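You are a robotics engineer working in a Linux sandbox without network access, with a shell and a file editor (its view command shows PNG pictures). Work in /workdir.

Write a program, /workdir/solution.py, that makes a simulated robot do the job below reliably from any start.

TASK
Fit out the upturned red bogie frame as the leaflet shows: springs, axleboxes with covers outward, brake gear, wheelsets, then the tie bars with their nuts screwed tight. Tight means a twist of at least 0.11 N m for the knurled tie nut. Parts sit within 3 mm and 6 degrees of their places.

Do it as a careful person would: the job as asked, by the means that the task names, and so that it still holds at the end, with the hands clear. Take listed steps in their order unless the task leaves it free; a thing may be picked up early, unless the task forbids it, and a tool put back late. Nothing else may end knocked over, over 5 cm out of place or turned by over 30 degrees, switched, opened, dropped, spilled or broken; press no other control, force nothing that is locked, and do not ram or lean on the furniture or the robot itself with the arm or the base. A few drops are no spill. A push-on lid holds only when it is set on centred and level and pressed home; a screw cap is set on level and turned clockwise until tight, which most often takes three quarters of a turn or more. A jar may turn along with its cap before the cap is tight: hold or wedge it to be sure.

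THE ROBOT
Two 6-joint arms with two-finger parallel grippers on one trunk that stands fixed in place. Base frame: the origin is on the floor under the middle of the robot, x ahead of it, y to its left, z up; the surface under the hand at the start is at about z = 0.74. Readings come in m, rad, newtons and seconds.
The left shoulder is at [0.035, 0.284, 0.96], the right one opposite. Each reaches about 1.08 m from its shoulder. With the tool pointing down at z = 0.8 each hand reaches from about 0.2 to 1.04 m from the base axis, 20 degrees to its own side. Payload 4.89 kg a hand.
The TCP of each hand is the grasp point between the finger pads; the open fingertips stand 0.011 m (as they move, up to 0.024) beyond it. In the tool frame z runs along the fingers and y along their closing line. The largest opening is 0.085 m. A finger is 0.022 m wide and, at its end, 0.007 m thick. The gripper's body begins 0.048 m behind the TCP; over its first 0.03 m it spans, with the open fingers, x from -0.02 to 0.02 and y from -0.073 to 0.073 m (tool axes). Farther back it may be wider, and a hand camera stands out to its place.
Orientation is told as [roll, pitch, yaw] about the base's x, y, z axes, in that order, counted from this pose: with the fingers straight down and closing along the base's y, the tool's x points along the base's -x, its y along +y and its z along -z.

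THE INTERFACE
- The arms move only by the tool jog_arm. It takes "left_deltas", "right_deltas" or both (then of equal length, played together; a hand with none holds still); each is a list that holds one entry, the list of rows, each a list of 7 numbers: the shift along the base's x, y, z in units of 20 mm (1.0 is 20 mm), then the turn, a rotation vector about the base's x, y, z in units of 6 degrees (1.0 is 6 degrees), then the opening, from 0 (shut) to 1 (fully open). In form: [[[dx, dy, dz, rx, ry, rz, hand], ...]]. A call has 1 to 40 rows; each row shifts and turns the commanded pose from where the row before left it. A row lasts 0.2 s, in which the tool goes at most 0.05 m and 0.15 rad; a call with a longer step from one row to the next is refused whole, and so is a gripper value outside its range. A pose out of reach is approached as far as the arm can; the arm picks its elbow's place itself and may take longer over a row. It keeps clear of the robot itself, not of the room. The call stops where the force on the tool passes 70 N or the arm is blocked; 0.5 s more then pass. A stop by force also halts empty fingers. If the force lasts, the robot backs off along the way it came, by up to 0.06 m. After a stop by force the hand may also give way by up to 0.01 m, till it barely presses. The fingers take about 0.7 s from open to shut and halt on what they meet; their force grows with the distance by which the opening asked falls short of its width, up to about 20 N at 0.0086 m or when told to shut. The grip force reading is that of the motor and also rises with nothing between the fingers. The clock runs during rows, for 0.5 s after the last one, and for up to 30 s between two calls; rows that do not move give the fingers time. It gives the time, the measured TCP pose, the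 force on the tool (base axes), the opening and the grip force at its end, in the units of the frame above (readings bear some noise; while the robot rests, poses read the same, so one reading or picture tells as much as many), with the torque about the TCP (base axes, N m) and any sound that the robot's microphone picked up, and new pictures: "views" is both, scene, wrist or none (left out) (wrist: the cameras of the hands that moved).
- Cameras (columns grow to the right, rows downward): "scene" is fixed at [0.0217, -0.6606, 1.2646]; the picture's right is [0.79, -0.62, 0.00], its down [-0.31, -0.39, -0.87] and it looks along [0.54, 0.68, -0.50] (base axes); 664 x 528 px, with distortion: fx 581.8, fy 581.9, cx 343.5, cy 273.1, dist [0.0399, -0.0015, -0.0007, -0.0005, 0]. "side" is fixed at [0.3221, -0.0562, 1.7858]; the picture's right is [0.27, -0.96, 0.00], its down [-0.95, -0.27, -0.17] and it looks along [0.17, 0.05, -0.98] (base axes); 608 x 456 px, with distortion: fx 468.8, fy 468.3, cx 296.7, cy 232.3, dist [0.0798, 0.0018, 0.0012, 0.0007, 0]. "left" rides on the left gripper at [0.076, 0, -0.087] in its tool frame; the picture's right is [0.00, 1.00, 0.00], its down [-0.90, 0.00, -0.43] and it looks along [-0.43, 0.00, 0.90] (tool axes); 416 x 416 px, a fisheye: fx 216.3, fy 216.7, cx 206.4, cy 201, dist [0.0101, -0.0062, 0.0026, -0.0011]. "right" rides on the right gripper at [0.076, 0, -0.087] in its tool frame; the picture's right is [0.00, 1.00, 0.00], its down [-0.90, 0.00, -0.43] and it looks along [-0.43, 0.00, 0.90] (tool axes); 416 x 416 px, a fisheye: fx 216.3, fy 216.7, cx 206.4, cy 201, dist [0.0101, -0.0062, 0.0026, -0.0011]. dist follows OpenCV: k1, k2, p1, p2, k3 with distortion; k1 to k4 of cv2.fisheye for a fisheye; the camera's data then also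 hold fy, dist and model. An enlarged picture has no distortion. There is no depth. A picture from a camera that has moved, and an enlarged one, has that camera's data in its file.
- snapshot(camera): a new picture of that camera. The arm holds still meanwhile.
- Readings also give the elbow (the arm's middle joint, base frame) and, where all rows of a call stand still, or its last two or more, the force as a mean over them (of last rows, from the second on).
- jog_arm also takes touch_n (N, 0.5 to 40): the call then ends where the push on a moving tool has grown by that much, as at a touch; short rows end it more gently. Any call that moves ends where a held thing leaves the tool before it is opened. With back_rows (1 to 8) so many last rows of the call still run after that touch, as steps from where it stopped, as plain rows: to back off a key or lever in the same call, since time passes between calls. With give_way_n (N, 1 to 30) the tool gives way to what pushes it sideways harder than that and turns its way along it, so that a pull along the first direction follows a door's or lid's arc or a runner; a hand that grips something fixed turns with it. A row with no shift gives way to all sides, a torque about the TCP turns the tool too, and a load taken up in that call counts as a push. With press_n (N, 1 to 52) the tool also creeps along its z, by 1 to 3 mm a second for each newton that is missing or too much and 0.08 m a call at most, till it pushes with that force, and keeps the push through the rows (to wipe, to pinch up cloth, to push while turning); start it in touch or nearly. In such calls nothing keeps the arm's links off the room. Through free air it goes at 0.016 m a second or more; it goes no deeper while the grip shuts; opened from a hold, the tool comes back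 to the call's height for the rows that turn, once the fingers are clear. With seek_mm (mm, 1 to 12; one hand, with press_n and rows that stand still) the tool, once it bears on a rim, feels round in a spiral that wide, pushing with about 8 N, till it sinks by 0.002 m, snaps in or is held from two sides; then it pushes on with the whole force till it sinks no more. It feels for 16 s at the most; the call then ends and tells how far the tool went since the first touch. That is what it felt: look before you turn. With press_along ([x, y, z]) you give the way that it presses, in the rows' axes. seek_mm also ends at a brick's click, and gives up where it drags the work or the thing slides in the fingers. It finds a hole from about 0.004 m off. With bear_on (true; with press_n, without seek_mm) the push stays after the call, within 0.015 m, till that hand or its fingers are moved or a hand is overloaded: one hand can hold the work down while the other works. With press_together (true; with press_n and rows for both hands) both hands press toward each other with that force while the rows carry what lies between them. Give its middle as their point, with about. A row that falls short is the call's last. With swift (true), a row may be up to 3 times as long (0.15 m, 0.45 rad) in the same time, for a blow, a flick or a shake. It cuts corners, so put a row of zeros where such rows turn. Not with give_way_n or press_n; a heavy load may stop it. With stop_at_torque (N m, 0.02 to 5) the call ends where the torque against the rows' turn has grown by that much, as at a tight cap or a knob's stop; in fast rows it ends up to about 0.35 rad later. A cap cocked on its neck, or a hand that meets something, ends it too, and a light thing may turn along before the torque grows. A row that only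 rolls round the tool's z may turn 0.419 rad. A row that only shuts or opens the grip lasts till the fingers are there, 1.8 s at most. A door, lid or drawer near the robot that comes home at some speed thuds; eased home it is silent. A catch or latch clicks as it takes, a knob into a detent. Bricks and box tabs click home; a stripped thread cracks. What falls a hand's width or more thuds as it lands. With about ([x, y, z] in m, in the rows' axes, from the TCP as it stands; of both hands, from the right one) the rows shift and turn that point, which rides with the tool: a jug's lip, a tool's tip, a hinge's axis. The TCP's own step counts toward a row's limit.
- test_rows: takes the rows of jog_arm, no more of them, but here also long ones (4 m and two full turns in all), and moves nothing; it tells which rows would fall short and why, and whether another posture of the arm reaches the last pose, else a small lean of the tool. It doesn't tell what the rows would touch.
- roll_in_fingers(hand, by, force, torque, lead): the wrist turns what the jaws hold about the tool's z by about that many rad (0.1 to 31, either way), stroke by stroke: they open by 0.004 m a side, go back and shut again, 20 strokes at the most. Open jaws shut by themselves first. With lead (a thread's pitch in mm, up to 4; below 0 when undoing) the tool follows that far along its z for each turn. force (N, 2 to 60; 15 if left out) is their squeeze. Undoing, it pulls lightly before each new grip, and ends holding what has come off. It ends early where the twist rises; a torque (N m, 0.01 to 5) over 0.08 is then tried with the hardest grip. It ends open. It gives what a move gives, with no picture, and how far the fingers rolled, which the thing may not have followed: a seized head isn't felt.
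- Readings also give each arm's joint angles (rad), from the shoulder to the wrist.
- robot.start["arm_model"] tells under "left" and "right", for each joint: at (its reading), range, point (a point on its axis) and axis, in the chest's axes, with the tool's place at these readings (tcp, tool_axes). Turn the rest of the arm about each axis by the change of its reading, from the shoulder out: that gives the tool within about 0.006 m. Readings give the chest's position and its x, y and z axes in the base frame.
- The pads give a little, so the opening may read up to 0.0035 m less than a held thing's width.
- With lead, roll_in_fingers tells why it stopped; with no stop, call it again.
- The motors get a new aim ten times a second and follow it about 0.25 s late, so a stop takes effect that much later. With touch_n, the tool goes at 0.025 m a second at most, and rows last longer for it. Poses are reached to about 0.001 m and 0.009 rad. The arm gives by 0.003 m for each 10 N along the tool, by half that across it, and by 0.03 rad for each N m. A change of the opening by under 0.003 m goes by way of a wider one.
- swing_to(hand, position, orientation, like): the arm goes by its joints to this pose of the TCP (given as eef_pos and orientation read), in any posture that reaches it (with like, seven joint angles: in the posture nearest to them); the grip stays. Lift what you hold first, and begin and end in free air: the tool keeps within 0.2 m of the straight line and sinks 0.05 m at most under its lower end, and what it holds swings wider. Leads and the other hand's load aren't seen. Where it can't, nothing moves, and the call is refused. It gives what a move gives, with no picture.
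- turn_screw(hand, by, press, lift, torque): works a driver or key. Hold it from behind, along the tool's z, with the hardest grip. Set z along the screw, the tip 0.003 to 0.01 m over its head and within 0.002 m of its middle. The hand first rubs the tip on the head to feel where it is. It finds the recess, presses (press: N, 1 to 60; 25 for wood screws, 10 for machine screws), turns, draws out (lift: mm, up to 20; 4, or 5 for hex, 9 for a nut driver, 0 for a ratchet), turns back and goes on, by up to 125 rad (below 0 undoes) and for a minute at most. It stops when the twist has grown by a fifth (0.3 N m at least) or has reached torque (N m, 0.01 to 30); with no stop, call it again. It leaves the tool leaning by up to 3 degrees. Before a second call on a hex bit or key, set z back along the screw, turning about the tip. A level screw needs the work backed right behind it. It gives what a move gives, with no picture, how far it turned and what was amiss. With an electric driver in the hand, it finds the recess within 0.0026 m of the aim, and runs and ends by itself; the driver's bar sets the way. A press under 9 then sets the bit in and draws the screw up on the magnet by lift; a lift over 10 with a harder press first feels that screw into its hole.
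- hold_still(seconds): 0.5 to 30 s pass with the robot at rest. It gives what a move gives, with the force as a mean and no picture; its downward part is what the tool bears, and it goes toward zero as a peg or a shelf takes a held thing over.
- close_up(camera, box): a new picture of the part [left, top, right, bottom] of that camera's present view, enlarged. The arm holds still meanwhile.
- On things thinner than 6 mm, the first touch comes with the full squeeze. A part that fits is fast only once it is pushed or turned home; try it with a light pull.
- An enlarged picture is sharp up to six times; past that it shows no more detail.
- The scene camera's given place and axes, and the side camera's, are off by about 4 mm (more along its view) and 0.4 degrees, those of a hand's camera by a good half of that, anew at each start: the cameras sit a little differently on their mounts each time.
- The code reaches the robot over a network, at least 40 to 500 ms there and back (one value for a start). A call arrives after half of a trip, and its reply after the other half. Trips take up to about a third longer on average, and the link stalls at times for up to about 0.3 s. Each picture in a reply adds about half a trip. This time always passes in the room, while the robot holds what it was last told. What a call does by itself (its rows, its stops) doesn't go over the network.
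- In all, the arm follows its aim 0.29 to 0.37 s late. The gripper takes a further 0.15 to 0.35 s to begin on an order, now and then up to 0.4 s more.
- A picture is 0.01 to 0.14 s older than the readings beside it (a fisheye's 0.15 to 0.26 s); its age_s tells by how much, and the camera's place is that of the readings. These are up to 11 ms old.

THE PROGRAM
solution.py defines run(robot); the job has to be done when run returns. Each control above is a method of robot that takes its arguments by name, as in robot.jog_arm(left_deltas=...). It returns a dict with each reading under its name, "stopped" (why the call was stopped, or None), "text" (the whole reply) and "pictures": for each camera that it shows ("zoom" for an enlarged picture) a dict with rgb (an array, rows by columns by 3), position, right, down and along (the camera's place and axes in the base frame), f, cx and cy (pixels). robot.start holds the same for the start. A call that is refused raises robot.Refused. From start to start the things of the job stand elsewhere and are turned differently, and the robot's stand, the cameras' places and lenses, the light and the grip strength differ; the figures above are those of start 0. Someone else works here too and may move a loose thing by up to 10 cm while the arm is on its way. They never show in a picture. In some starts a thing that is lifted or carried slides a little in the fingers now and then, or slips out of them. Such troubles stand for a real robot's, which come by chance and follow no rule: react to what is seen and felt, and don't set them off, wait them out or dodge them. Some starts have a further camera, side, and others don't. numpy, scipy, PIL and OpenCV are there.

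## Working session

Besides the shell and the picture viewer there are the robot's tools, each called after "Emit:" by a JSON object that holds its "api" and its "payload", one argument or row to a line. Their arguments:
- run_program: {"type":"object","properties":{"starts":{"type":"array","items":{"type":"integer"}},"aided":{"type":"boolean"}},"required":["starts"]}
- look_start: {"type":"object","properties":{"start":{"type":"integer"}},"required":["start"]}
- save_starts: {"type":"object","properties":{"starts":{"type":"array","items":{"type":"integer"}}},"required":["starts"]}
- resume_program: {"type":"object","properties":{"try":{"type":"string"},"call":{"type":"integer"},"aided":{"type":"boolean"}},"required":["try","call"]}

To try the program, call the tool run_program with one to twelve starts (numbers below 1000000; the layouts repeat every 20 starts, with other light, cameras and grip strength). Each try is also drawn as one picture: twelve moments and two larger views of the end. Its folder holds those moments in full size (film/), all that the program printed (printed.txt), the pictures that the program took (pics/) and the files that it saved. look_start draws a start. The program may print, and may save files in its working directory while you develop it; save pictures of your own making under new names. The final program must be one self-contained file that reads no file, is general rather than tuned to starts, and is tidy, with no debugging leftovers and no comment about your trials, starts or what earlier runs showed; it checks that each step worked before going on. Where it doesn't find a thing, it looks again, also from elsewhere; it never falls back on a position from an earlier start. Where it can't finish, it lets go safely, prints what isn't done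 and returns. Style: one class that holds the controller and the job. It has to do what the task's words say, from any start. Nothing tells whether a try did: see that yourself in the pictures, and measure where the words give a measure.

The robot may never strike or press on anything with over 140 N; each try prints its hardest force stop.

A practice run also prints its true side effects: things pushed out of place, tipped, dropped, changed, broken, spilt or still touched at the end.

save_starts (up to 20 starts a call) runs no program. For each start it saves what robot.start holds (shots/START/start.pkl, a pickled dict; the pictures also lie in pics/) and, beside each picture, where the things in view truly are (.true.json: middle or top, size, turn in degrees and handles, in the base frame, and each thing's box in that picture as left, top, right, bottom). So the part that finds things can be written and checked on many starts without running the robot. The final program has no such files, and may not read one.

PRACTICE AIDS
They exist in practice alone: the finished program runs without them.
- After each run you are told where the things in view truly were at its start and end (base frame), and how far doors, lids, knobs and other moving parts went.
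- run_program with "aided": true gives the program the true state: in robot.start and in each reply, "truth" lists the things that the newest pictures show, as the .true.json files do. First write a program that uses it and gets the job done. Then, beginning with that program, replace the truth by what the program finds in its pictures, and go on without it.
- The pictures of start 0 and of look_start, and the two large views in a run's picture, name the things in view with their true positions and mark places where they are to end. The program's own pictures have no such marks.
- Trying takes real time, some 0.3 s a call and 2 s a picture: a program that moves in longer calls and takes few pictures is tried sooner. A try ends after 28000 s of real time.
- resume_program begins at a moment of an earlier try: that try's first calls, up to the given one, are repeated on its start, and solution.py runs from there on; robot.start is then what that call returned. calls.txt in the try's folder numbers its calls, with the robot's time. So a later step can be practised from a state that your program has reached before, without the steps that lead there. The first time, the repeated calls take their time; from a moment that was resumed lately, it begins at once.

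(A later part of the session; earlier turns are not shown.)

View /workdir/tmp/a.png

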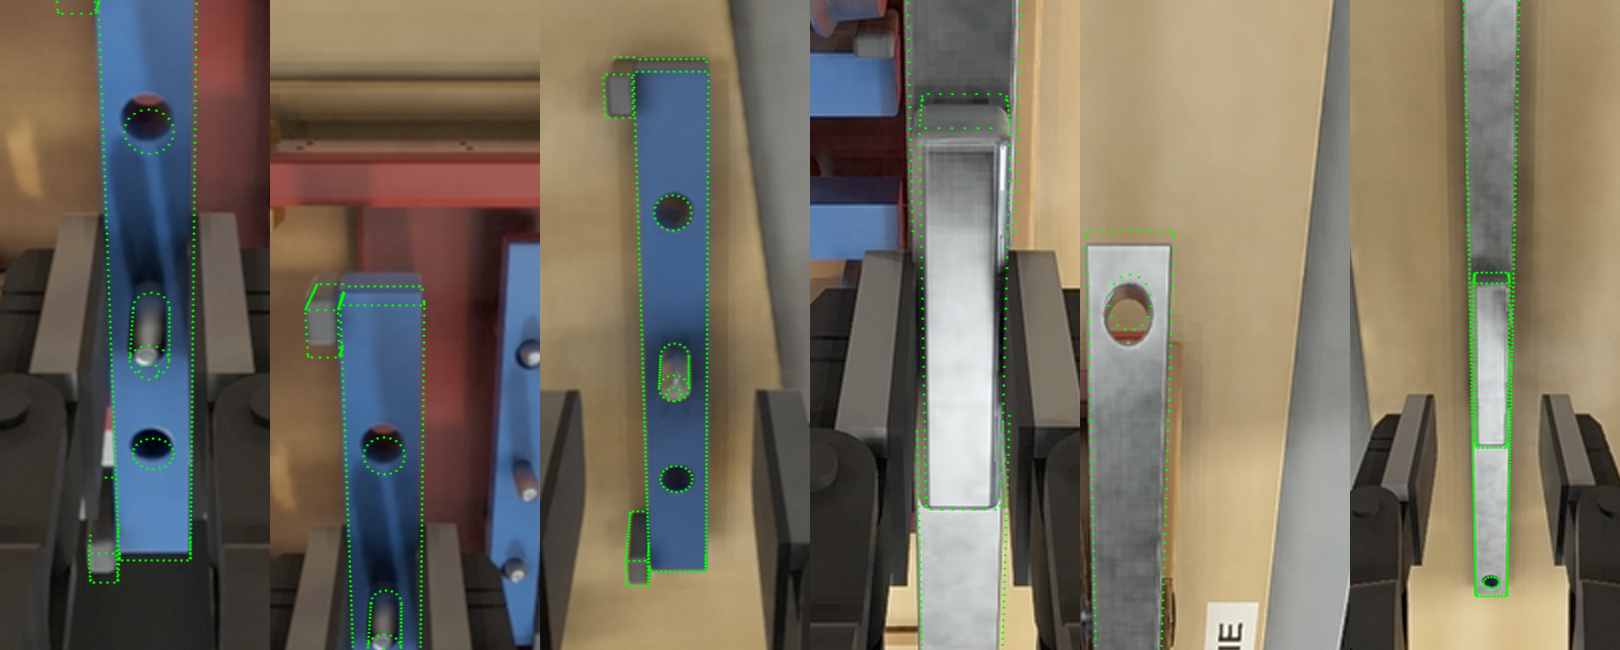

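```bash
cd /workdir && ls && wc -l src/*.py && cat src/a_geometry.py src/b_vision.py
```

```text
__pycache__
ba.py
base.py
build.py
core.py
dev.py
dv.py
ed.py
fitframe4.py
fitparts.py
layouts.py
mech.py
mosaic.py
off.py
old
ortho.py
pics
plot.py
runs
shots
show.py
solution.py
src
start0
stub.py
t1.py
t10.py
t11.py
t12.py
t13.py
t14.py
t2.py
t3.py
t4.py
t5.py
t6.py
t7.py
t8.py
t9.py
tmp
tools_montage.py
  212 src/a_geometry.py
  171 src/b_vision.py
   76 src/c_models.py
   70 src/d_kinds.py
  199 src/e_arm.py
  181 src/f_scene.py
   55 src/g_plan.py
  209 src/h_handle.py
 1173 total
"""Fits out the wagon bogie: springs, axleboxes, brake gear, wheelsets, tie bars and nuts.

Each thing has a solid model. Its pose comes from matching the model's edges to the pictures of the hand cameras,
and the same solids keep the hand clear of its surroundings. Poses are 4 x 4 matrices in metres; models are
written in millimetres.
"""
import contextlib
import functools
import itertools
from types import SimpleNamespace as Record

import cv2
import numpy as np
from scipy.spatial import ConvexHull
from scipy.spatial.transform import Rotation

MM = 1e-3
X, Y, Z = np.eye(3)
SIGNS = list(itertools.product((-1, 1), repeat=2))
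AROUND = np.array([X, Y, -X, -Y])
QUARTER = np.pi / 2


# ---------------------------------------------------------------------------------------------------- poses

def unit(v):
    return v / (np.linalg.norm(v, axis=-1, keepdims=True) + 1e-12)


def mm(*values):
    return MM * np.array(values, float)


def pose(shift=(0, 0, 0), turn=(0, 0, 0)):
    """The pose with this shift and this turn, which is a rotation vector or a matrix."""
    T = np.eye(4)
    turn = np.asarray(turn, float)
    T[:3, :3] = turn if turn.ndim == 2 else cv2.Rodrigues(turn)[0]
    T[:3, 3] = shift
    return T


def inverse(T):
    return pose(-T[:3, :3].T @ T[:3, 3], T[:3, :3].T)


def apply(T, points):
    return np.asarray(points) @ T[:3, :3].T + T[:3, 3]


def nudged(T, shift=(0, 0, 0), turn=(0, 0, 0)):
    """T shifted, and turned about its own origin, in the outer frame's axes."""
    return pose(T[:3, 3] + shift, pose(turn=turn)[:3, :3] @ T[:3, :3])


def change(A, B):
    """The shift and the turn that nudge A into B."""
    return B[:3, 3] - A[:3, 3], Rotation.from_matrix(B[:3, :3] @ A[:3, :3].T).as_rotvec()


def swing(a, b):
    """The shortest turn from direction a to direction b."""
    axis = np.cross(a, b)
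    return unit(axis) * np.arctan2(np.linalg.norm(axis), np.dot(a, b))


def tilt_of(T):
    return np.arccos(np.clip(T[2, 2], -1, 1))


# ---------------------------------------------------------------------------------------------------- solids

def block(x, y, length, width, low, high, top=(0, 0, 0), foot=(0, 0, 0)):
    """Corners of a box; top and foot are chamfers along x, y and z."""
    levels = [(foot[0], foot[1], low), (0, 0, low + foot[2]), (0, 0, high - top[2]), (top[0], top[1], high)]
    return mm(*[[x + i * (length / 2 - a), y + j * (width / 2 - b), z] for a, b, z in levels for i, j in SIGNS])


def rod(x, y, low, high, radius, top_radius=None, turn=(0, 0, 0)):
    """A cylinder or cone along z, then turned about the model's origin."""
    return pose(turn=turn) @ pose(mm(x, y, low)), *mm(high - low, radius, top_radius or radius)


def pin(x, y, low, high, radius, point, tip_radius):
    return [rod(x, y, low, high - point, radius), rod(x, y, high - point, high, radius, tip_radius)]


def circle(at, height, radius, count):
    angle = np.arange(count) * 2 * np.pi / count
    out = np.c_[np.cos(angle), np.sin(angle), 0 * angle]
    return apply(at, radius * out + height * Z), np.cross(Z, out) @ at[:3, :3].T


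def line(a, b, pitch):
    count = max(1, round(np.linalg.norm(b - a) / pitch))
    return a + np.outer((np.arange(count) + 0.5) / count, b - a), np.tile(unit(b - a), (count, 1))


def solid(blocks=(), rods=(), holes=(), pitch=1.0):
    """A union of convex pieces, with points every `pitch` along its edges; holes are rims (x, y, z, radius)."""
    hulls = [ConvexHull(corners) for corners in blocks]
    edges = [line(*hull.points[np.delete(hull.simplices[face], k)], pitch * MM)
             for hull in hulls for face, others in enumerate(hull.neighbors) for k, other in enumerate(others)
             if face < other and hull.equations[face, :3] @ hull.equations[other, :3] < 0.99]
    rims = [(pose(mm(x, y, z)), 0, radius * MM) for x, y, z, radius in holes]
    for at, height, radius, top_radius in rods:
        rims += [(at, 0, radius), (at, height, top_radius)]
        hulls.append(ConvexHull(np.concatenate([circle(*rim, 16)[0] for rim in rims[-2:]])))
    faces = [np.unique(hull.equations.round(7), axis=0) for hull in hulls]
    pieces = [hull.points[hull.vertices] for hull in hulls]
    body = Record(planes=np.concatenate(faces), first=np.cumsum([0] + [len(f) for f in faces[:-1]]), rods=rods,
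                  wire=None, pitch=pitch * MM, pieces=pieces, corners=np.concatenate(pieces))
    if edges:
        points, along = map(np.concatenate, zip(*edges))
        u = 0.2 * MM * unit(np.cross(along, [0.53, 0.31, 0.79]))
        filled = np.mean([distance(body, points + np.cos(a) * u + np.sin(a) * np.cross(along, u)) < 0
                          for a in np.arange(32) * np.pi / 16], axis=0)
        crease = (abs(filled - 0.5) > 0.04) & (filled < 0.9)
        edges = [(points[crease], along[crease])]
    edges += [circle(*rim, max(8, round(2 * np.pi * rim[2] / body.pitch))) for rim in rims]
    points, along = map(np.concatenate, zip(*edges))
    once = np.sort(np.unique(points.round(6), axis=0, return_index=True)[1])
    body.points, body.along = points[once], along[once]
    body.middle = (body.corners.min(axis=0) + body.corners.max(axis=0)) / 2
    body.radius = np.linalg.norm(body.corners - body.middle, axis=1).max()
    return body


def coil(radius, height, gauge, turns, end_rise):
    """A spring with close-wound end turns: a cylinder to the touch and a wire to the eye."""
    body = solid(rods=[rod(0, 0, 0, height, radius + gauge / 2)])
    angle = np.arange(0, 2 * np.pi * turns, body.pitch / MM / radius)
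    ends = gauge / 2 + np.array([0, end_rise])
    rise = np.interp(angle / (2 * np.pi), [0, 1, turns - 1, turns], np.r_[ends, height - ends[::-1]])
    path = MM * np.c_[radius * np.cos(angle), radius * np.sin(angle), rise]
    body.wire = Record(path=path, along=unit(np.gradient(path, axis=0)), radius=gauge / 2 * MM)
    return body


def middle_of(thing):
    return apply(thing.pose, thing.body.middle)


def distance(body, points):
    """How far the points lie outside the solid, at the least; negative inside."""
    return np.maximum.reduceat(points @ body.planes[:, :3].T + body.planes[:, 3], body.first, axis=1).min(axis=1)


def clearance(body, T, things, enough=0.02):
    """The least distance between a solid at T and the things, or `enough` if that is less."""
    for thing in things:
        relative = inverse(thing.pose) @ T
        for one, other, between in (body, thing.body, relative), (thing.body, body, inverse(relative)):
            points = apply(between, np.r_[one.points, one.corners])
            near = ((points > other.corners.min(axis=0) - enough) & (points < other.corners.max(axis=0) + enough)).all(1)
            if near.any():
                enough = min(enough, distance(other, points[near]).min())
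            if enough < 0:
                return enough
    return enough


def hidden(body, points, eye, grow=-0.12 * MM):
    """Which points the solid, grown by so much, hides from the eye."""
    near = (points @ body.planes[:, :3].T + body.planes[:, 3] - grow).astype(np.float32)
    far = (body.planes[:, :3] @ eye + body.planes[:, 3] - grow).astype(np.float32)
    falling = near > far
    with np.errstate(divide="ignore", invalid="ignore"):
        cut = near / (near - far)
    enter = np.maximum.reduceat(np.where(near > 0, np.where(falling, cut, 2), 0), body.first, axis=1)
    leave = np.minimum.reduceat(np.where((far > 0) & ~falling, cut, 1), body.first, axis=1)
    return (enter < leave).any(axis=1)


def wire_outline(wire, eye, skip):
    side = wire.radius * unit(np.cross(wire.along, wire.path - eye))
    points, along = np.r_[wire.path + side, wire.path - side][::skip], np.r_[wire.along, wire.along][::skip]
    sight = unit(eye - points)
    ahead = sight @ wire.path.T - np.sum(sight * points, axis=1)[:, None]
    aside = np.sum(points ** 2, axis=1)[:, None] + np.sum(wire.path ** 2, axis=1) - 2 * points @ wire.path.T - ahead ** 2
    keep = ~((ahead > wire.radius) & (aside < (0.97 * wire.radius) ** 2)).any(axis=1)
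    return points[keep], along[keep]


def outline(body, eye, skip=1):
    """Points and directions of the edges and silhouettes that the eye sees, in the solid's frame."""
    if body.wire:
        return wire_outline(body.wire, eye, skip)
    edges = [(body.points, body.along)]
    for at, height, radius, top_radius in body.rods:
        x, y, z = (eye - at[:3, 3]) @ at[:3, :3]
        share = (radius + (top_radius - radius) * z / height) / (np.hypot(x, y) + 1e-9)
        for sign in (-1, 1) if abs(share) < 0.67 else ():
            angle = np.arctan2(y, x) + sign * np.arccos(share)
            out = np.array([np.cos(angle), np.sin(angle), 0])
            edges.append(line(*apply(at, [radius * out, top_radius * out + height * Z]), body.pitch))
    points, along = (np.concatenate(column)[::skip] for column in zip(*edges))
    keep = (abs(np.sum(unit(points - eye) * along, axis=1)) < 0.97) & ~hidden(body, points, eye)
    return points[keep], along[keep]


def unscreened(points, eye, screens):
    """Which points none of the screening things hides from the eye."""
    keep = np.ones(len(points), bool)
    sight = unit(points - eye)
    for thing in screens:
        back = inverse(thing.pose)
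        offset = middle_of(thing) - eye
        near = keep & (offset @ offset - (sight @ offset) ** 2 < thing.body.radius ** 2)
        if near.any():
            keep[near] = ~hidden(thing.body, apply(back, points[near] - 1.5 * MM * sight[near]), apply(back, eye))
    return keep


# ---------------------------------------------------------------------------------------------------- pictures

def make_view(picture, camera, hand):
    """An enlarged picture made ready for matching; `hand` is the gripper that may stand in its way.

    The tint is about 0 for steel, above that for wood and brass, and below it for blue.
    """
    rgb = picture["rgb"].astype(np.float32)
    tone = np.log(cv2.GaussianBlur(rgb, (0, 0), 0.8) + 20)
    tone = 2 * tone - tone.mean(axis=2, keepdims=True)
    tint = np.log(cv2.GaussianBlur(rgb, (0, 0), 1.5) + 6) @ np.float32([0, 1, -1])
    axes = Rotation.from_matrix(np.array([picture["right"], picture["down"], picture["along"]]).T).as_matrix()
    return Record(rgb=picture["rgb"], tone=tone, tint=tint, slopes=slopes_of(tone), camera=camera, hand=hand,
                  f=picture["f"], centre=np.array([picture["cx"], picture["cy"]]), given=pose(picture["position"], axes))


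def slopes_of(tone):
    """The colour gradient as a vector of doubled angle, so that its sign doesn't count."""
    gx, gy = (cv2.Scharr(tone, -1, *d) / 32 for d in ((1, 0), (0, 1)))
    return np.dstack([(gx * gx - gy * gy).mean(axis=2), 2 * (gx * gy).mean(axis=2)])


def steepness(slopes, nx, ny):
    """The strength of an edge with this normal; edges that run another way give nothing."""
    c, s, u, v = nx * nx - ny * ny, 2 * nx * ny, slopes[..., 0], slopes[..., 1]
    return np.sqrt(np.maximum(u * c + v * s - 0.8 * abs(v * c - u * s), 0))


def eye_of(view):
    return view.given @ view.camera.fix


def project(view, points):
    p = apply(inverse(eye_of(view)), points)
    return view.centre + view.f * p[..., :2] / np.maximum(p[..., 2:], 0.01)


def in_picture(view, pixels):
    return ((pixels > 3) & (pixels < np.array(view.rgb.shape[1::-1]) - 4)).all(axis=-1)


def point_at(view, pixel, height):
    eye = eye_of(view)
    ray = eye[:3, :3] @ np.r_[(pixel - view.centre) / view.f, 1]
    return eye[:3, 3] + ray * (height - eye[2, 3]) / ray[2]


def edges_in(view, body, T, screens):
    eye = eye_of(view)[:3, 3]
    points, along = outline(body, apply(inverse(T), eye))
    world = apply(T, points)
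    keep = in_picture(view, project(view, world))
    keep[keep] = unscreened(world[keep], eye, [view.hand, *screens])
    return points[keep], along[keep]


def nearest_edges(view, T, points, along, spread):
    """For each model point: its normal in the picture, the pixels from it to a real edge, and the trust in that."""
    world = apply(T, points)
    pixels = project(view, world)
    normal = unit(project(view, apply(T, points + 0.1 * MM * along)) - pixels)[:, ::-1] * [1, -1]
    spread = max(1.0, spread * view.f / np.linalg.norm(world.mean(axis=0) - view.given[:3, 3]))
    reach = int(2.5 * spread + 2)
    grid = (pixels[:, None] + np.arange(-reach, reach + 1)[:, None] * normal[:, None]).astype(np.float32)
    profile = steepness(cv2.remap(view.slopes, grid, None, cv2.INTER_LINEAR), normal[:, :1], normal[:, 1:])
    before, mid, after = profile[:, :-2], profile[:, 1:-1], profile[:, 2:]
    peak = (mid > before) & (mid >= after)
    offset = np.arange(1 - reach, reach) + peak * 0.5 * (after - before) / np.maximum(2 * mid - before - after, 1e-9)
    near = peak * np.exp(-0.5 * (offset / spread) ** 2)
    best = np.arange(len(pixels)), (near * mid / (mid + 0.05)).argmax(axis=1)
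    return normal, offset[best], near[best] * mid[best] ** 2 / (mid[best] ** 2 + 0.015 ** 2)


def refine(body, T, views, screens, spread, slack, axes=np.eye(3), cameras=()):
    """Pulls the pose onto the pictures' edges from up to `spread` away, and with it the mounts of `cameras`.

    `slack` tells how far T may be off: three shifts and three turns in `axes`. The result's `quality` is the
    share of the model's edges that were found, lengthwise or crosswise, whichever is less; its `gain` is the length
    found less the length missed.
    """
    start, firmness = T, np.r_[slack, np.tile(MOUNT_SLACK, len(cameras))] ** -2.0
    for spread in np.geomspace(spread, 0.25 * MM, 2 + int(1.5 * np.log(spread / (0.25 * MM)))):
        seen = [(view, *edges_in(view, body, T, screens)) for view in views]
        seen = [entry for entry in seen if len(entry[1]) > 3]
        for _ in range(3):
            drift = np.concatenate([v @ axes for v in change(start, T)]
                                   + [v for camera in cameras for v in change(pose(), camera.fix)])
            matrix, pull = np.diag(firmness), -firmness * drift
            for view, points, along in seen:
                normal, offset, trust = nearest_edges(view, T, points, along, spread)
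                eye, world = eye_of(view), apply(T, points)
                local = apply(inverse(eye), world)
                across = np.c_[normal, -np.sum(normal * local[:, :2], axis=1) / local[:, 2]]
                outward = across @ eye[:3, :3].T
                rates = np.hstack([outward @ axes, np.cross(world - T[:3, 3], outward) @ axes]
                                  + [-np.c_[across, np.cross(local, across)] * (c is view.camera) for c in cameras])
                weight = trust * min(body.pitch / (6 * MM), 40 / len(points)) / spread ** 2
                matrix += rates.T @ (rates * weight[:, None])
                pull += rates.T @ (weight * offset * local[:, 2] / view.f)
            step = np.linalg.solve(matrix, pull).reshape(-1, 2, 3)
            T = nudged(T, *step[0] @ axes.T)
            for camera, (shift, turn) in zip(cameras, step[1:]):
                camera.fix = camera.fix @ pose(shift, turn)
    trust = np.concatenate([[0]] + [nearest_edges(view, T, *edges, 0.35 * MM)[2] for view, *edges in seen])
    ways = np.concatenate([[[1, 1]]] + [along[:, :2] ** 2 for *_, along in seen])
    return Record(body=body, pose=T, quality=min(trust @ ways / ways.sum(axis=0)), gain=np.sum(trust - 0.4) * body.pitch)


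def covered(view, things, border=3):
    """The pixels that the things cover, and so many round them."""
    mask = np.zeros(view.rgb.shape[:2], np.uint8)
    for thing in things:
        to_eye = inverse(eye_of(view)) @ thing.pose
        for piece in thing.body.pieces:
            p = apply(to_eye, piece)
            if p[:, 2].min() > 0.02:
                cv2.fillConvexPoly(mask, cv2.convexHull((view.centre + view.f * p[:, :2] / p[:, 2:]).astype(np.int32)), 1)
    return cv2.dilate(mask, np.ones((2 * border + 1,) * 2)) > 0


def tint_of(thing, views):
    return np.median(np.concatenate([[0]] + [view.tint[covered(view, [thing], 0)] for view in views]))


def corners_in(view):
    """The pixels where edges of several directions meet, as they do on every part; the strongest first."""
    strength = cv2.GaussianBlur(np.sqrt(abs(cv2.cornerMinEigenVal(view.tone[..., 2].copy(), 15))), (0, 0), 4)
    rows, columns = np.nonzero((strength > 0.05) & (strength == cv2.dilate(strength, np.ones((15, 15)))))
    return np.c_[columns, rows][np.argsort(-strength[rows, columns])]


def edge_maps(view, plane, reach, step, blind):
    """Evidence for edges of eight directions, laid flat on a plane; zero where the picture tells nothing."""
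    ticks = np.arange(-reach, reach + 1) * step
    pixels = project(view, apply(plane, ticks[None, :, None] * X + ticks[:, None, None] * Y)).astype(np.float32)
    blur = 0.5 * step * view.f / np.linalg.norm(plane[:3, 3] - view.given[:3, 3])
    slopes = slopes_of(cv2.remap(cv2.GaussianBlur(view.tone, (0, 0), blur), pixels, None, cv2.INTER_LINEAR,
                                 borderMode=cv2.BORDER_REPLICATE))
    maps = np.array([steepness(slopes, -np.sin(a), np.cos(a)) for a in np.arange(8) * np.pi / 8])
    seen = cv2.remap(np.float32(~blind), pixels, None, cv2.INTER_NEAREST)
    return np.float32((maps / (maps + 0.05) - 0.25) * seen)


def sweep(body, ground, stances, views, screens, span, step):
    """Slides the solid over the ground plane in each stance; gives (score, pose) for each, the best first.

    It slides as far as `span`; without a span, as far as it still covers the plane's origin.
    """
    height = np.mean([apply(stance, body.middle)[2] for stance in stances])
    slide, margin = int((span or body.radius) / step), int(1.5 * body.radius / step)
    ticks = np.arange(-slide, slide + 1) * step
    shifts = (ticks[None, :, None] * X + ticks[:, None, None] * Y).reshape(-1, 3)
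    layers = [(apply(inverse(ground), eye_of(view)[:3, 3]),
               edge_maps(view, ground @ pose(height * Z), slide + margin, step, covered(view, [view.hand, *screens])))
              for view in views]
    side, skip, found = 2 * (slide + margin) + 1, max(1, round(1.5 * step / body.pitch)), []
    for stance in stances:
        reach = np.inf if span else np.ptp(body.corners, axis=0) / 2 + 5 * MM
        places = shifts[(abs(shifts @ stance[:3, :3]) < reach).all(axis=1)]
        cells, score = (np.round(places[:, :2] / step).astype(int) + slide) @ [1, side], 0
        for eye, maps in layers:
            points, along = outline(body, apply(inverse(stance), eye), skip)
            rays = apply(stance, [points, points + MM * along]) - eye
            spot, ahead = eye[:2] + rays[..., :2] * (height - eye[2]) / rays[..., 2:]
            direction = np.round(np.arctan2(*(ahead - spot).T[::-1]) * 8 / np.pi).astype(int) % 8
            marks = direction * side ** 2 + np.clip(np.round(spot / step).astype(int) + margin, 0, 2 * margin) @ [1, side]
            score = score + maps.take(marks[:, None] + cells).sum(axis=0) * skip * body.pitch
        found.append((score.max(), ground @ pose(places[score.argmax()]) @ stance))
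    return sorted(found, key=lambda entry: -entry[0])
```

```bash
cd /workdir && cat src/c_models.py src/d_kinds.py
```

```text
# ---------------------------------------------------------------------------------------------------- the hand

FINGERS_DOWN = np.diag([-1.0, 1.0, -1.0])
FULL_GAP = 0.085
CAMERA_SLANT = 0.4445
MOUNT = pose([0.076, 0, -0.087], -CAMERA_SLANT * Y) @ pose(turn=QUARTER * Z)
MOUNT_SLACK = np.r_[mm(3, 3, 3), 0.005, 0.005, 0.005]


def tip_reach(gap):
    """How far the fingertips stand beyond the TCP at this opening."""
    return np.sqrt(0.0575 ** 2 - (gap / 2 - 0.0057) ** 2) - 0.0332


@functools.cache
def fingers(gap_mm):
    """The pads and their linkage in the tool's frame; each link is half a width and its joints (y, z, radius)."""
    inner, tip = gap_mm / 2, tip_reach(gap_mm * MM) / MM
    knee_y, knee_z = np.interp(gap_mm, [0, 40, 85], [55.5, 60.7, 62.1]), np.interp(gap_mm, [0, 85], [-64, -87.6])
    links = [(11, [(inner + 3.75, tip - 3.75, 3.75), (inner + 3.75, tip - 34, 3.75)]),
             (8, [(inner + 10, tip - 14, 4), (inner + 7.5, tip - 44.5, 5), (inner + 14, tip - 44.5, 4)]),
             (9, [(inner + 10, tip - 34, 4), (inner + 7.5, tip - 44.5, 5), (inner + 25.5, tip - 51, 5)]),
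             (19.5, [(inner + 7.5, tip - 44.5, 5.5), (13.2, -77.5, 6)]),
             (12, [(inner + 25.5, tip - 51, 5), (knee_y, knee_z, 6), (30.6, -83.5, 6)])]
    return solid([mm(*[[x, side * (y + i * r), z + j * r] for y, z, r in joints for i, j in SIGNS for x in (-half, half)])
                  for half, joints in links for side in (-1, 1)], pitch=3)


HOUSING = solid([block(0, 0, 75, 85, -150, -64, top=(20, 15, 14)), block(-45, 0, 20, 40, -140, -85),
                 apply(MOUNT, block(0, 0, 30, 30, -27, 0))], [rod(0, 0, -300, -150, 60, 45)], pitch=5)


# ---------------------------------------------------------------------------------------------------- the kit

def frame_body():
    lead_in = (2.2, 1.5, 3.55)
    blocks, rods = [block(0, 0, 262, 164, 0, 14.1), block(0, 0, 46.6, 128, 14.1, 33.6)], []
    for side in -1, 1:
        blocks += [block(0, 64 * side, 239.4, 9.9, 14.1, 25.7), block(0, 64 * side, 84.4, 9.9, 25.7, 66.2, lead_in),
                   block(116 * side, 0, 7.5, 118.1, 14.1, 33.6)]
    for i, j in SIGNS:
        blocks.append(block(93.7 * i, 64 * j, 52, 9.9, 25.7, 66.2, lead_in))
        rods += [rod(55 * i, 64 * j, 23.3, 25.7, 9), *pin(55 * i, 64 * j, 25.7, 39.7, 3.75, 3, 1.75),
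                 rod(15 * i, 28 * j, 33.6, 48, 5.8), *pin(15 * i, 28 * j, 48, 63.8, 2.7, 2, 1.4),
                 *pin(110 * i, 64 * j, 66.2, 84.1, 3, 1.5, 2)]
    return solid(blocks, rods, pitch=3)


def axlebox_body():
    blocks = [block(0, 0, 23.8, 19.8, 0, 9.9), block(0, 11.4, 23.8, 3, 0, 19.8)]
    blocks += [block(8.7 * i, 0, 6.4, 19.8, 9.9, 19.8, top=(1.5, 0, 3)) for i in (-1, 1)]
    blocks += [block(13.95 * i, 7.75 * j, 4.1, 4.3, 0, 16.7, foot=(0, 1.3, 2.5)) for i, j in SIGNS]
    return solid(blocks, [rod(0, -11, 12.9, 14, 8, turn=-QUARTER * X)])


def rims(offset, height, radius):
    return [(x, 0, z, radius) for x in {-offset, offset} for z in (0, height)]


FRAME = frame_body()
BOARD = solid([block(0, 0, 329.5, 800, 0, 9)], pitch=6)
BOARD_SIZE = BOARD.corners.max(axis=0)
SPRING_BODY = coil(5.75, 18, 1.9, 6, 1.6)
AXLEBOX_BODY = axlebox_body()
BEAM_BODY = solid([block(0, 0, 103.7, 12, 0, 11.8)] + [block(48.8 * i, 8.25, 6.8, 4.5, 0, 15.8) for i in (-1, 1)],
                  pin(0, 0, 11.8, 25.5, 2.6, 2, 1.3), rims(28, 11.8, 3.2))
LINK_BODY = solid([block(0, 0, 43.5, 12.9, 0, 10.7)], holes=rims(15, 10.7, 3.3))
WHEELSET_BODY = solid(rods=[rod(0, 0, *sorted([i * a, i * b]), radius, turn=QUARTER * Y) for i in (-1, 1) for a, b, radius
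                            in [(41.6, 43.8, 30.5), (43.8, 51.3, 27.5), (41.4, 51.5, 23.5), (51.5, 72.4, 4.8)]]
                      + [rod(0, 0, -41.4, 41.4, 7, turn=QUARTER * Y)], pitch=2)
CHOCKS = solid([block(0, 20 * j, 125, 7, -31, -25) for j in (-1, 1)], pitch=3)
BAR_BODY = solid([block(0, 0, 237.5, 13.8, 0, 5), block(0, 0, 59.2, 10.6, 5, 15.8)], holes=rims(110, 5, 3.5), pitch=1.5)
NUT_BODY = solid(rods=[rod(0, 0, 0, 11.8, 7.7)], holes=rims(0, 11.8, 3.1))
LEAFLET = solid([apply(pose(5.5 * MM * Z, np.pi / 6 * Y), block(1, 0, 2, 420, 5, 303))], pitch=6)


def spins(count, span=2 * np.pi):
    return [pose(turn=span * k / count * Z) for k in range(count)]


def stances(body, turns, yaws):
    """The poses in which the solid lies on the plane z = 0 after each of the turns, at each of the yaws."""
    rests = [pose(turn=turn) @ pose(-body.middle) for turn in turns]
    return [yaw @ nudged(rest, -apply(rest, body.corners)[:, 2].min() * Z) for rest in rests for yaw in yaws]


def seats(x, y, z, heading=lambda i, j: 0):
    """The mirrored places of a kind of part in the frame; `heading` counts quarter turns."""
    return [pose(mm(x * i, y * j, z), heading(i, j) * QUARTER * Z) for i, j in SIGNS if (x or i > 0) and (y or j > 0)]


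def pinch(point, axis, width, depth, shifts=(0,)):
    """A way to hold a part: the tips go `depth` past the point, which may lie `shifts` off the pads' middle."""
    return Record(point=mm(*point), axis=axis, width=width * MM, depth=depth * MM, shifts=mm(*shifts))


def kind_of_part(name, body, colour, symmetry, step, tumbles, holds, places, gates, reversible=False, proud=0):
    """A kind of part.

    symmetry: in how many turns about z it looks the same; reversible: whether it does so upside down.
    step: the grain of the search for it; tumbles: the quarter turns that lay it on its other sides.
    gates: the heights over its place where it enters something; proud: how far over it the part first rests.
    """
    span = np.pi if symmetry == 2 else 2 * np.pi
    headings = spins(min(90, round(0.4 * span * body.radius / (step * MM))), span)
    flips = [pose(), pose(2 * body.middle, np.pi * X)][:1 + reversible]
    tumbles = [QUARTER * turn for turn in tumbles]
    return Record(name=name, body=body, colour=colour, round=symmetry > 2, step=step * MM, tumbles=tumbles,
                  twins=np.array([spin @ flip for flip in flips for spin in spins(symmetry)]),
                  upright=stances(body, [0 * X], spins(4) if symmetry > 2 else headings),
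                  fallen=stances(body, tumbles, spins(24) if symmetry > 2 else headings),
                  holds=holds, seats=places, gates=mm(*gates), proud=proud * MM)


BRASS, BRONZE, BLUE, STEEL = (0.45, 9), (0.3, 9), (-9, -0.12), (-0.15, 0.3)
SPRING = kind_of_part("spring", SPRING_BODY, BRASS, 24, 0.7, [X],
                      [pinch((0, 0, 9), Y, 13.7, 4, (0, 3, -3, 6, -6))], seats(55, 64, 26), (44, 17), True)
AXLEBOX = kind_of_part("axlebox", AXLEBOX_BODY, BRONZE, 1, 1.2, [X, -X, Y, 2 * X],
                       [pinch((0, 1.5, 10), Y, 23, 4), pinch((0, 0, 9), X, 32, 4)],
                       seats(55, 64, 44, lambda i, j: 1 - j), (25,))
BEAM = kind_of_part("brake beam", BEAM_BODY, BLUE, 1, 1.5, [X, -X, 2 * X],
                    [pinch((0, 0, 6), Y, 12, 4, (0, 14, -14)), pinch((0, 0, 19), X, 5.2, 4, (0, 6, -6))],
                    seats(15, 0, 48, lambda i, j: -i), (19,))
LINK = kind_of_part("brake link", LINK_BODY, BRASS, 2, 1, [X],
                    [pinch((0, 0, 5.5), Y, 12.8, 3.3, (0, 6, -6)), pinch((0, 0, 5.5), X, 43.7, 3.3, (0, 6, -6))],
                    seats(0, 0, 60), (17,), True)
WHEELSET = kind_of_part("wheelset", WHEELSET_BODY, STEEL, 2, 2, [],
                        [pinch((0, 0, 0), Y, 13.7, 10)], seats(55, 0, 59, lambda i, j: 1), (16,))
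BAR = kind_of_part("tie bar", BAR_BODY, STEEL, 2, 2, [X],
                   [pinch((0, 0, 11), Y, 11.9, 3.5, (0, 12, -12)), pinch((0, 0, 11), X, 60, 3, (0, 6, -6))],
                   seats(0, 64, 66.2), (21,))
NUT = kind_of_part("nut", NUT_BODY, BRASS, 24, 0.7, [X],
                   [pinch((0, 0, 6), Y, 15.3, 4, (0, 3, -3, 6, -6))], seats(110, 64, 72), (15,), True, 6)
KINDS = [SPRING, AXLEBOX, BEAM, LINK, WHEELSET, BAR, NUT]
BRASS_KINDS = [AXLEBOX, SPRING, LINK, NUT]

LEVEL_SLACK = np.r_[mm(10, 10, 0.3), 0.001, 0.001, 0.3]
TILTED_SLACK = np.r_[mm(5, 5, 3), 0.15, 0.15, 0.3]
SEATED_SLACK = np.r_[mm(2, 2, 2), 0.03, 0.03, 0.1]
HELD_SLACK = np.r_[mm(0.8, 0.3, 3), 0.004, 0.04, 0.006]


def is_brass(kind):
    return kind.colour[0] > 0
```

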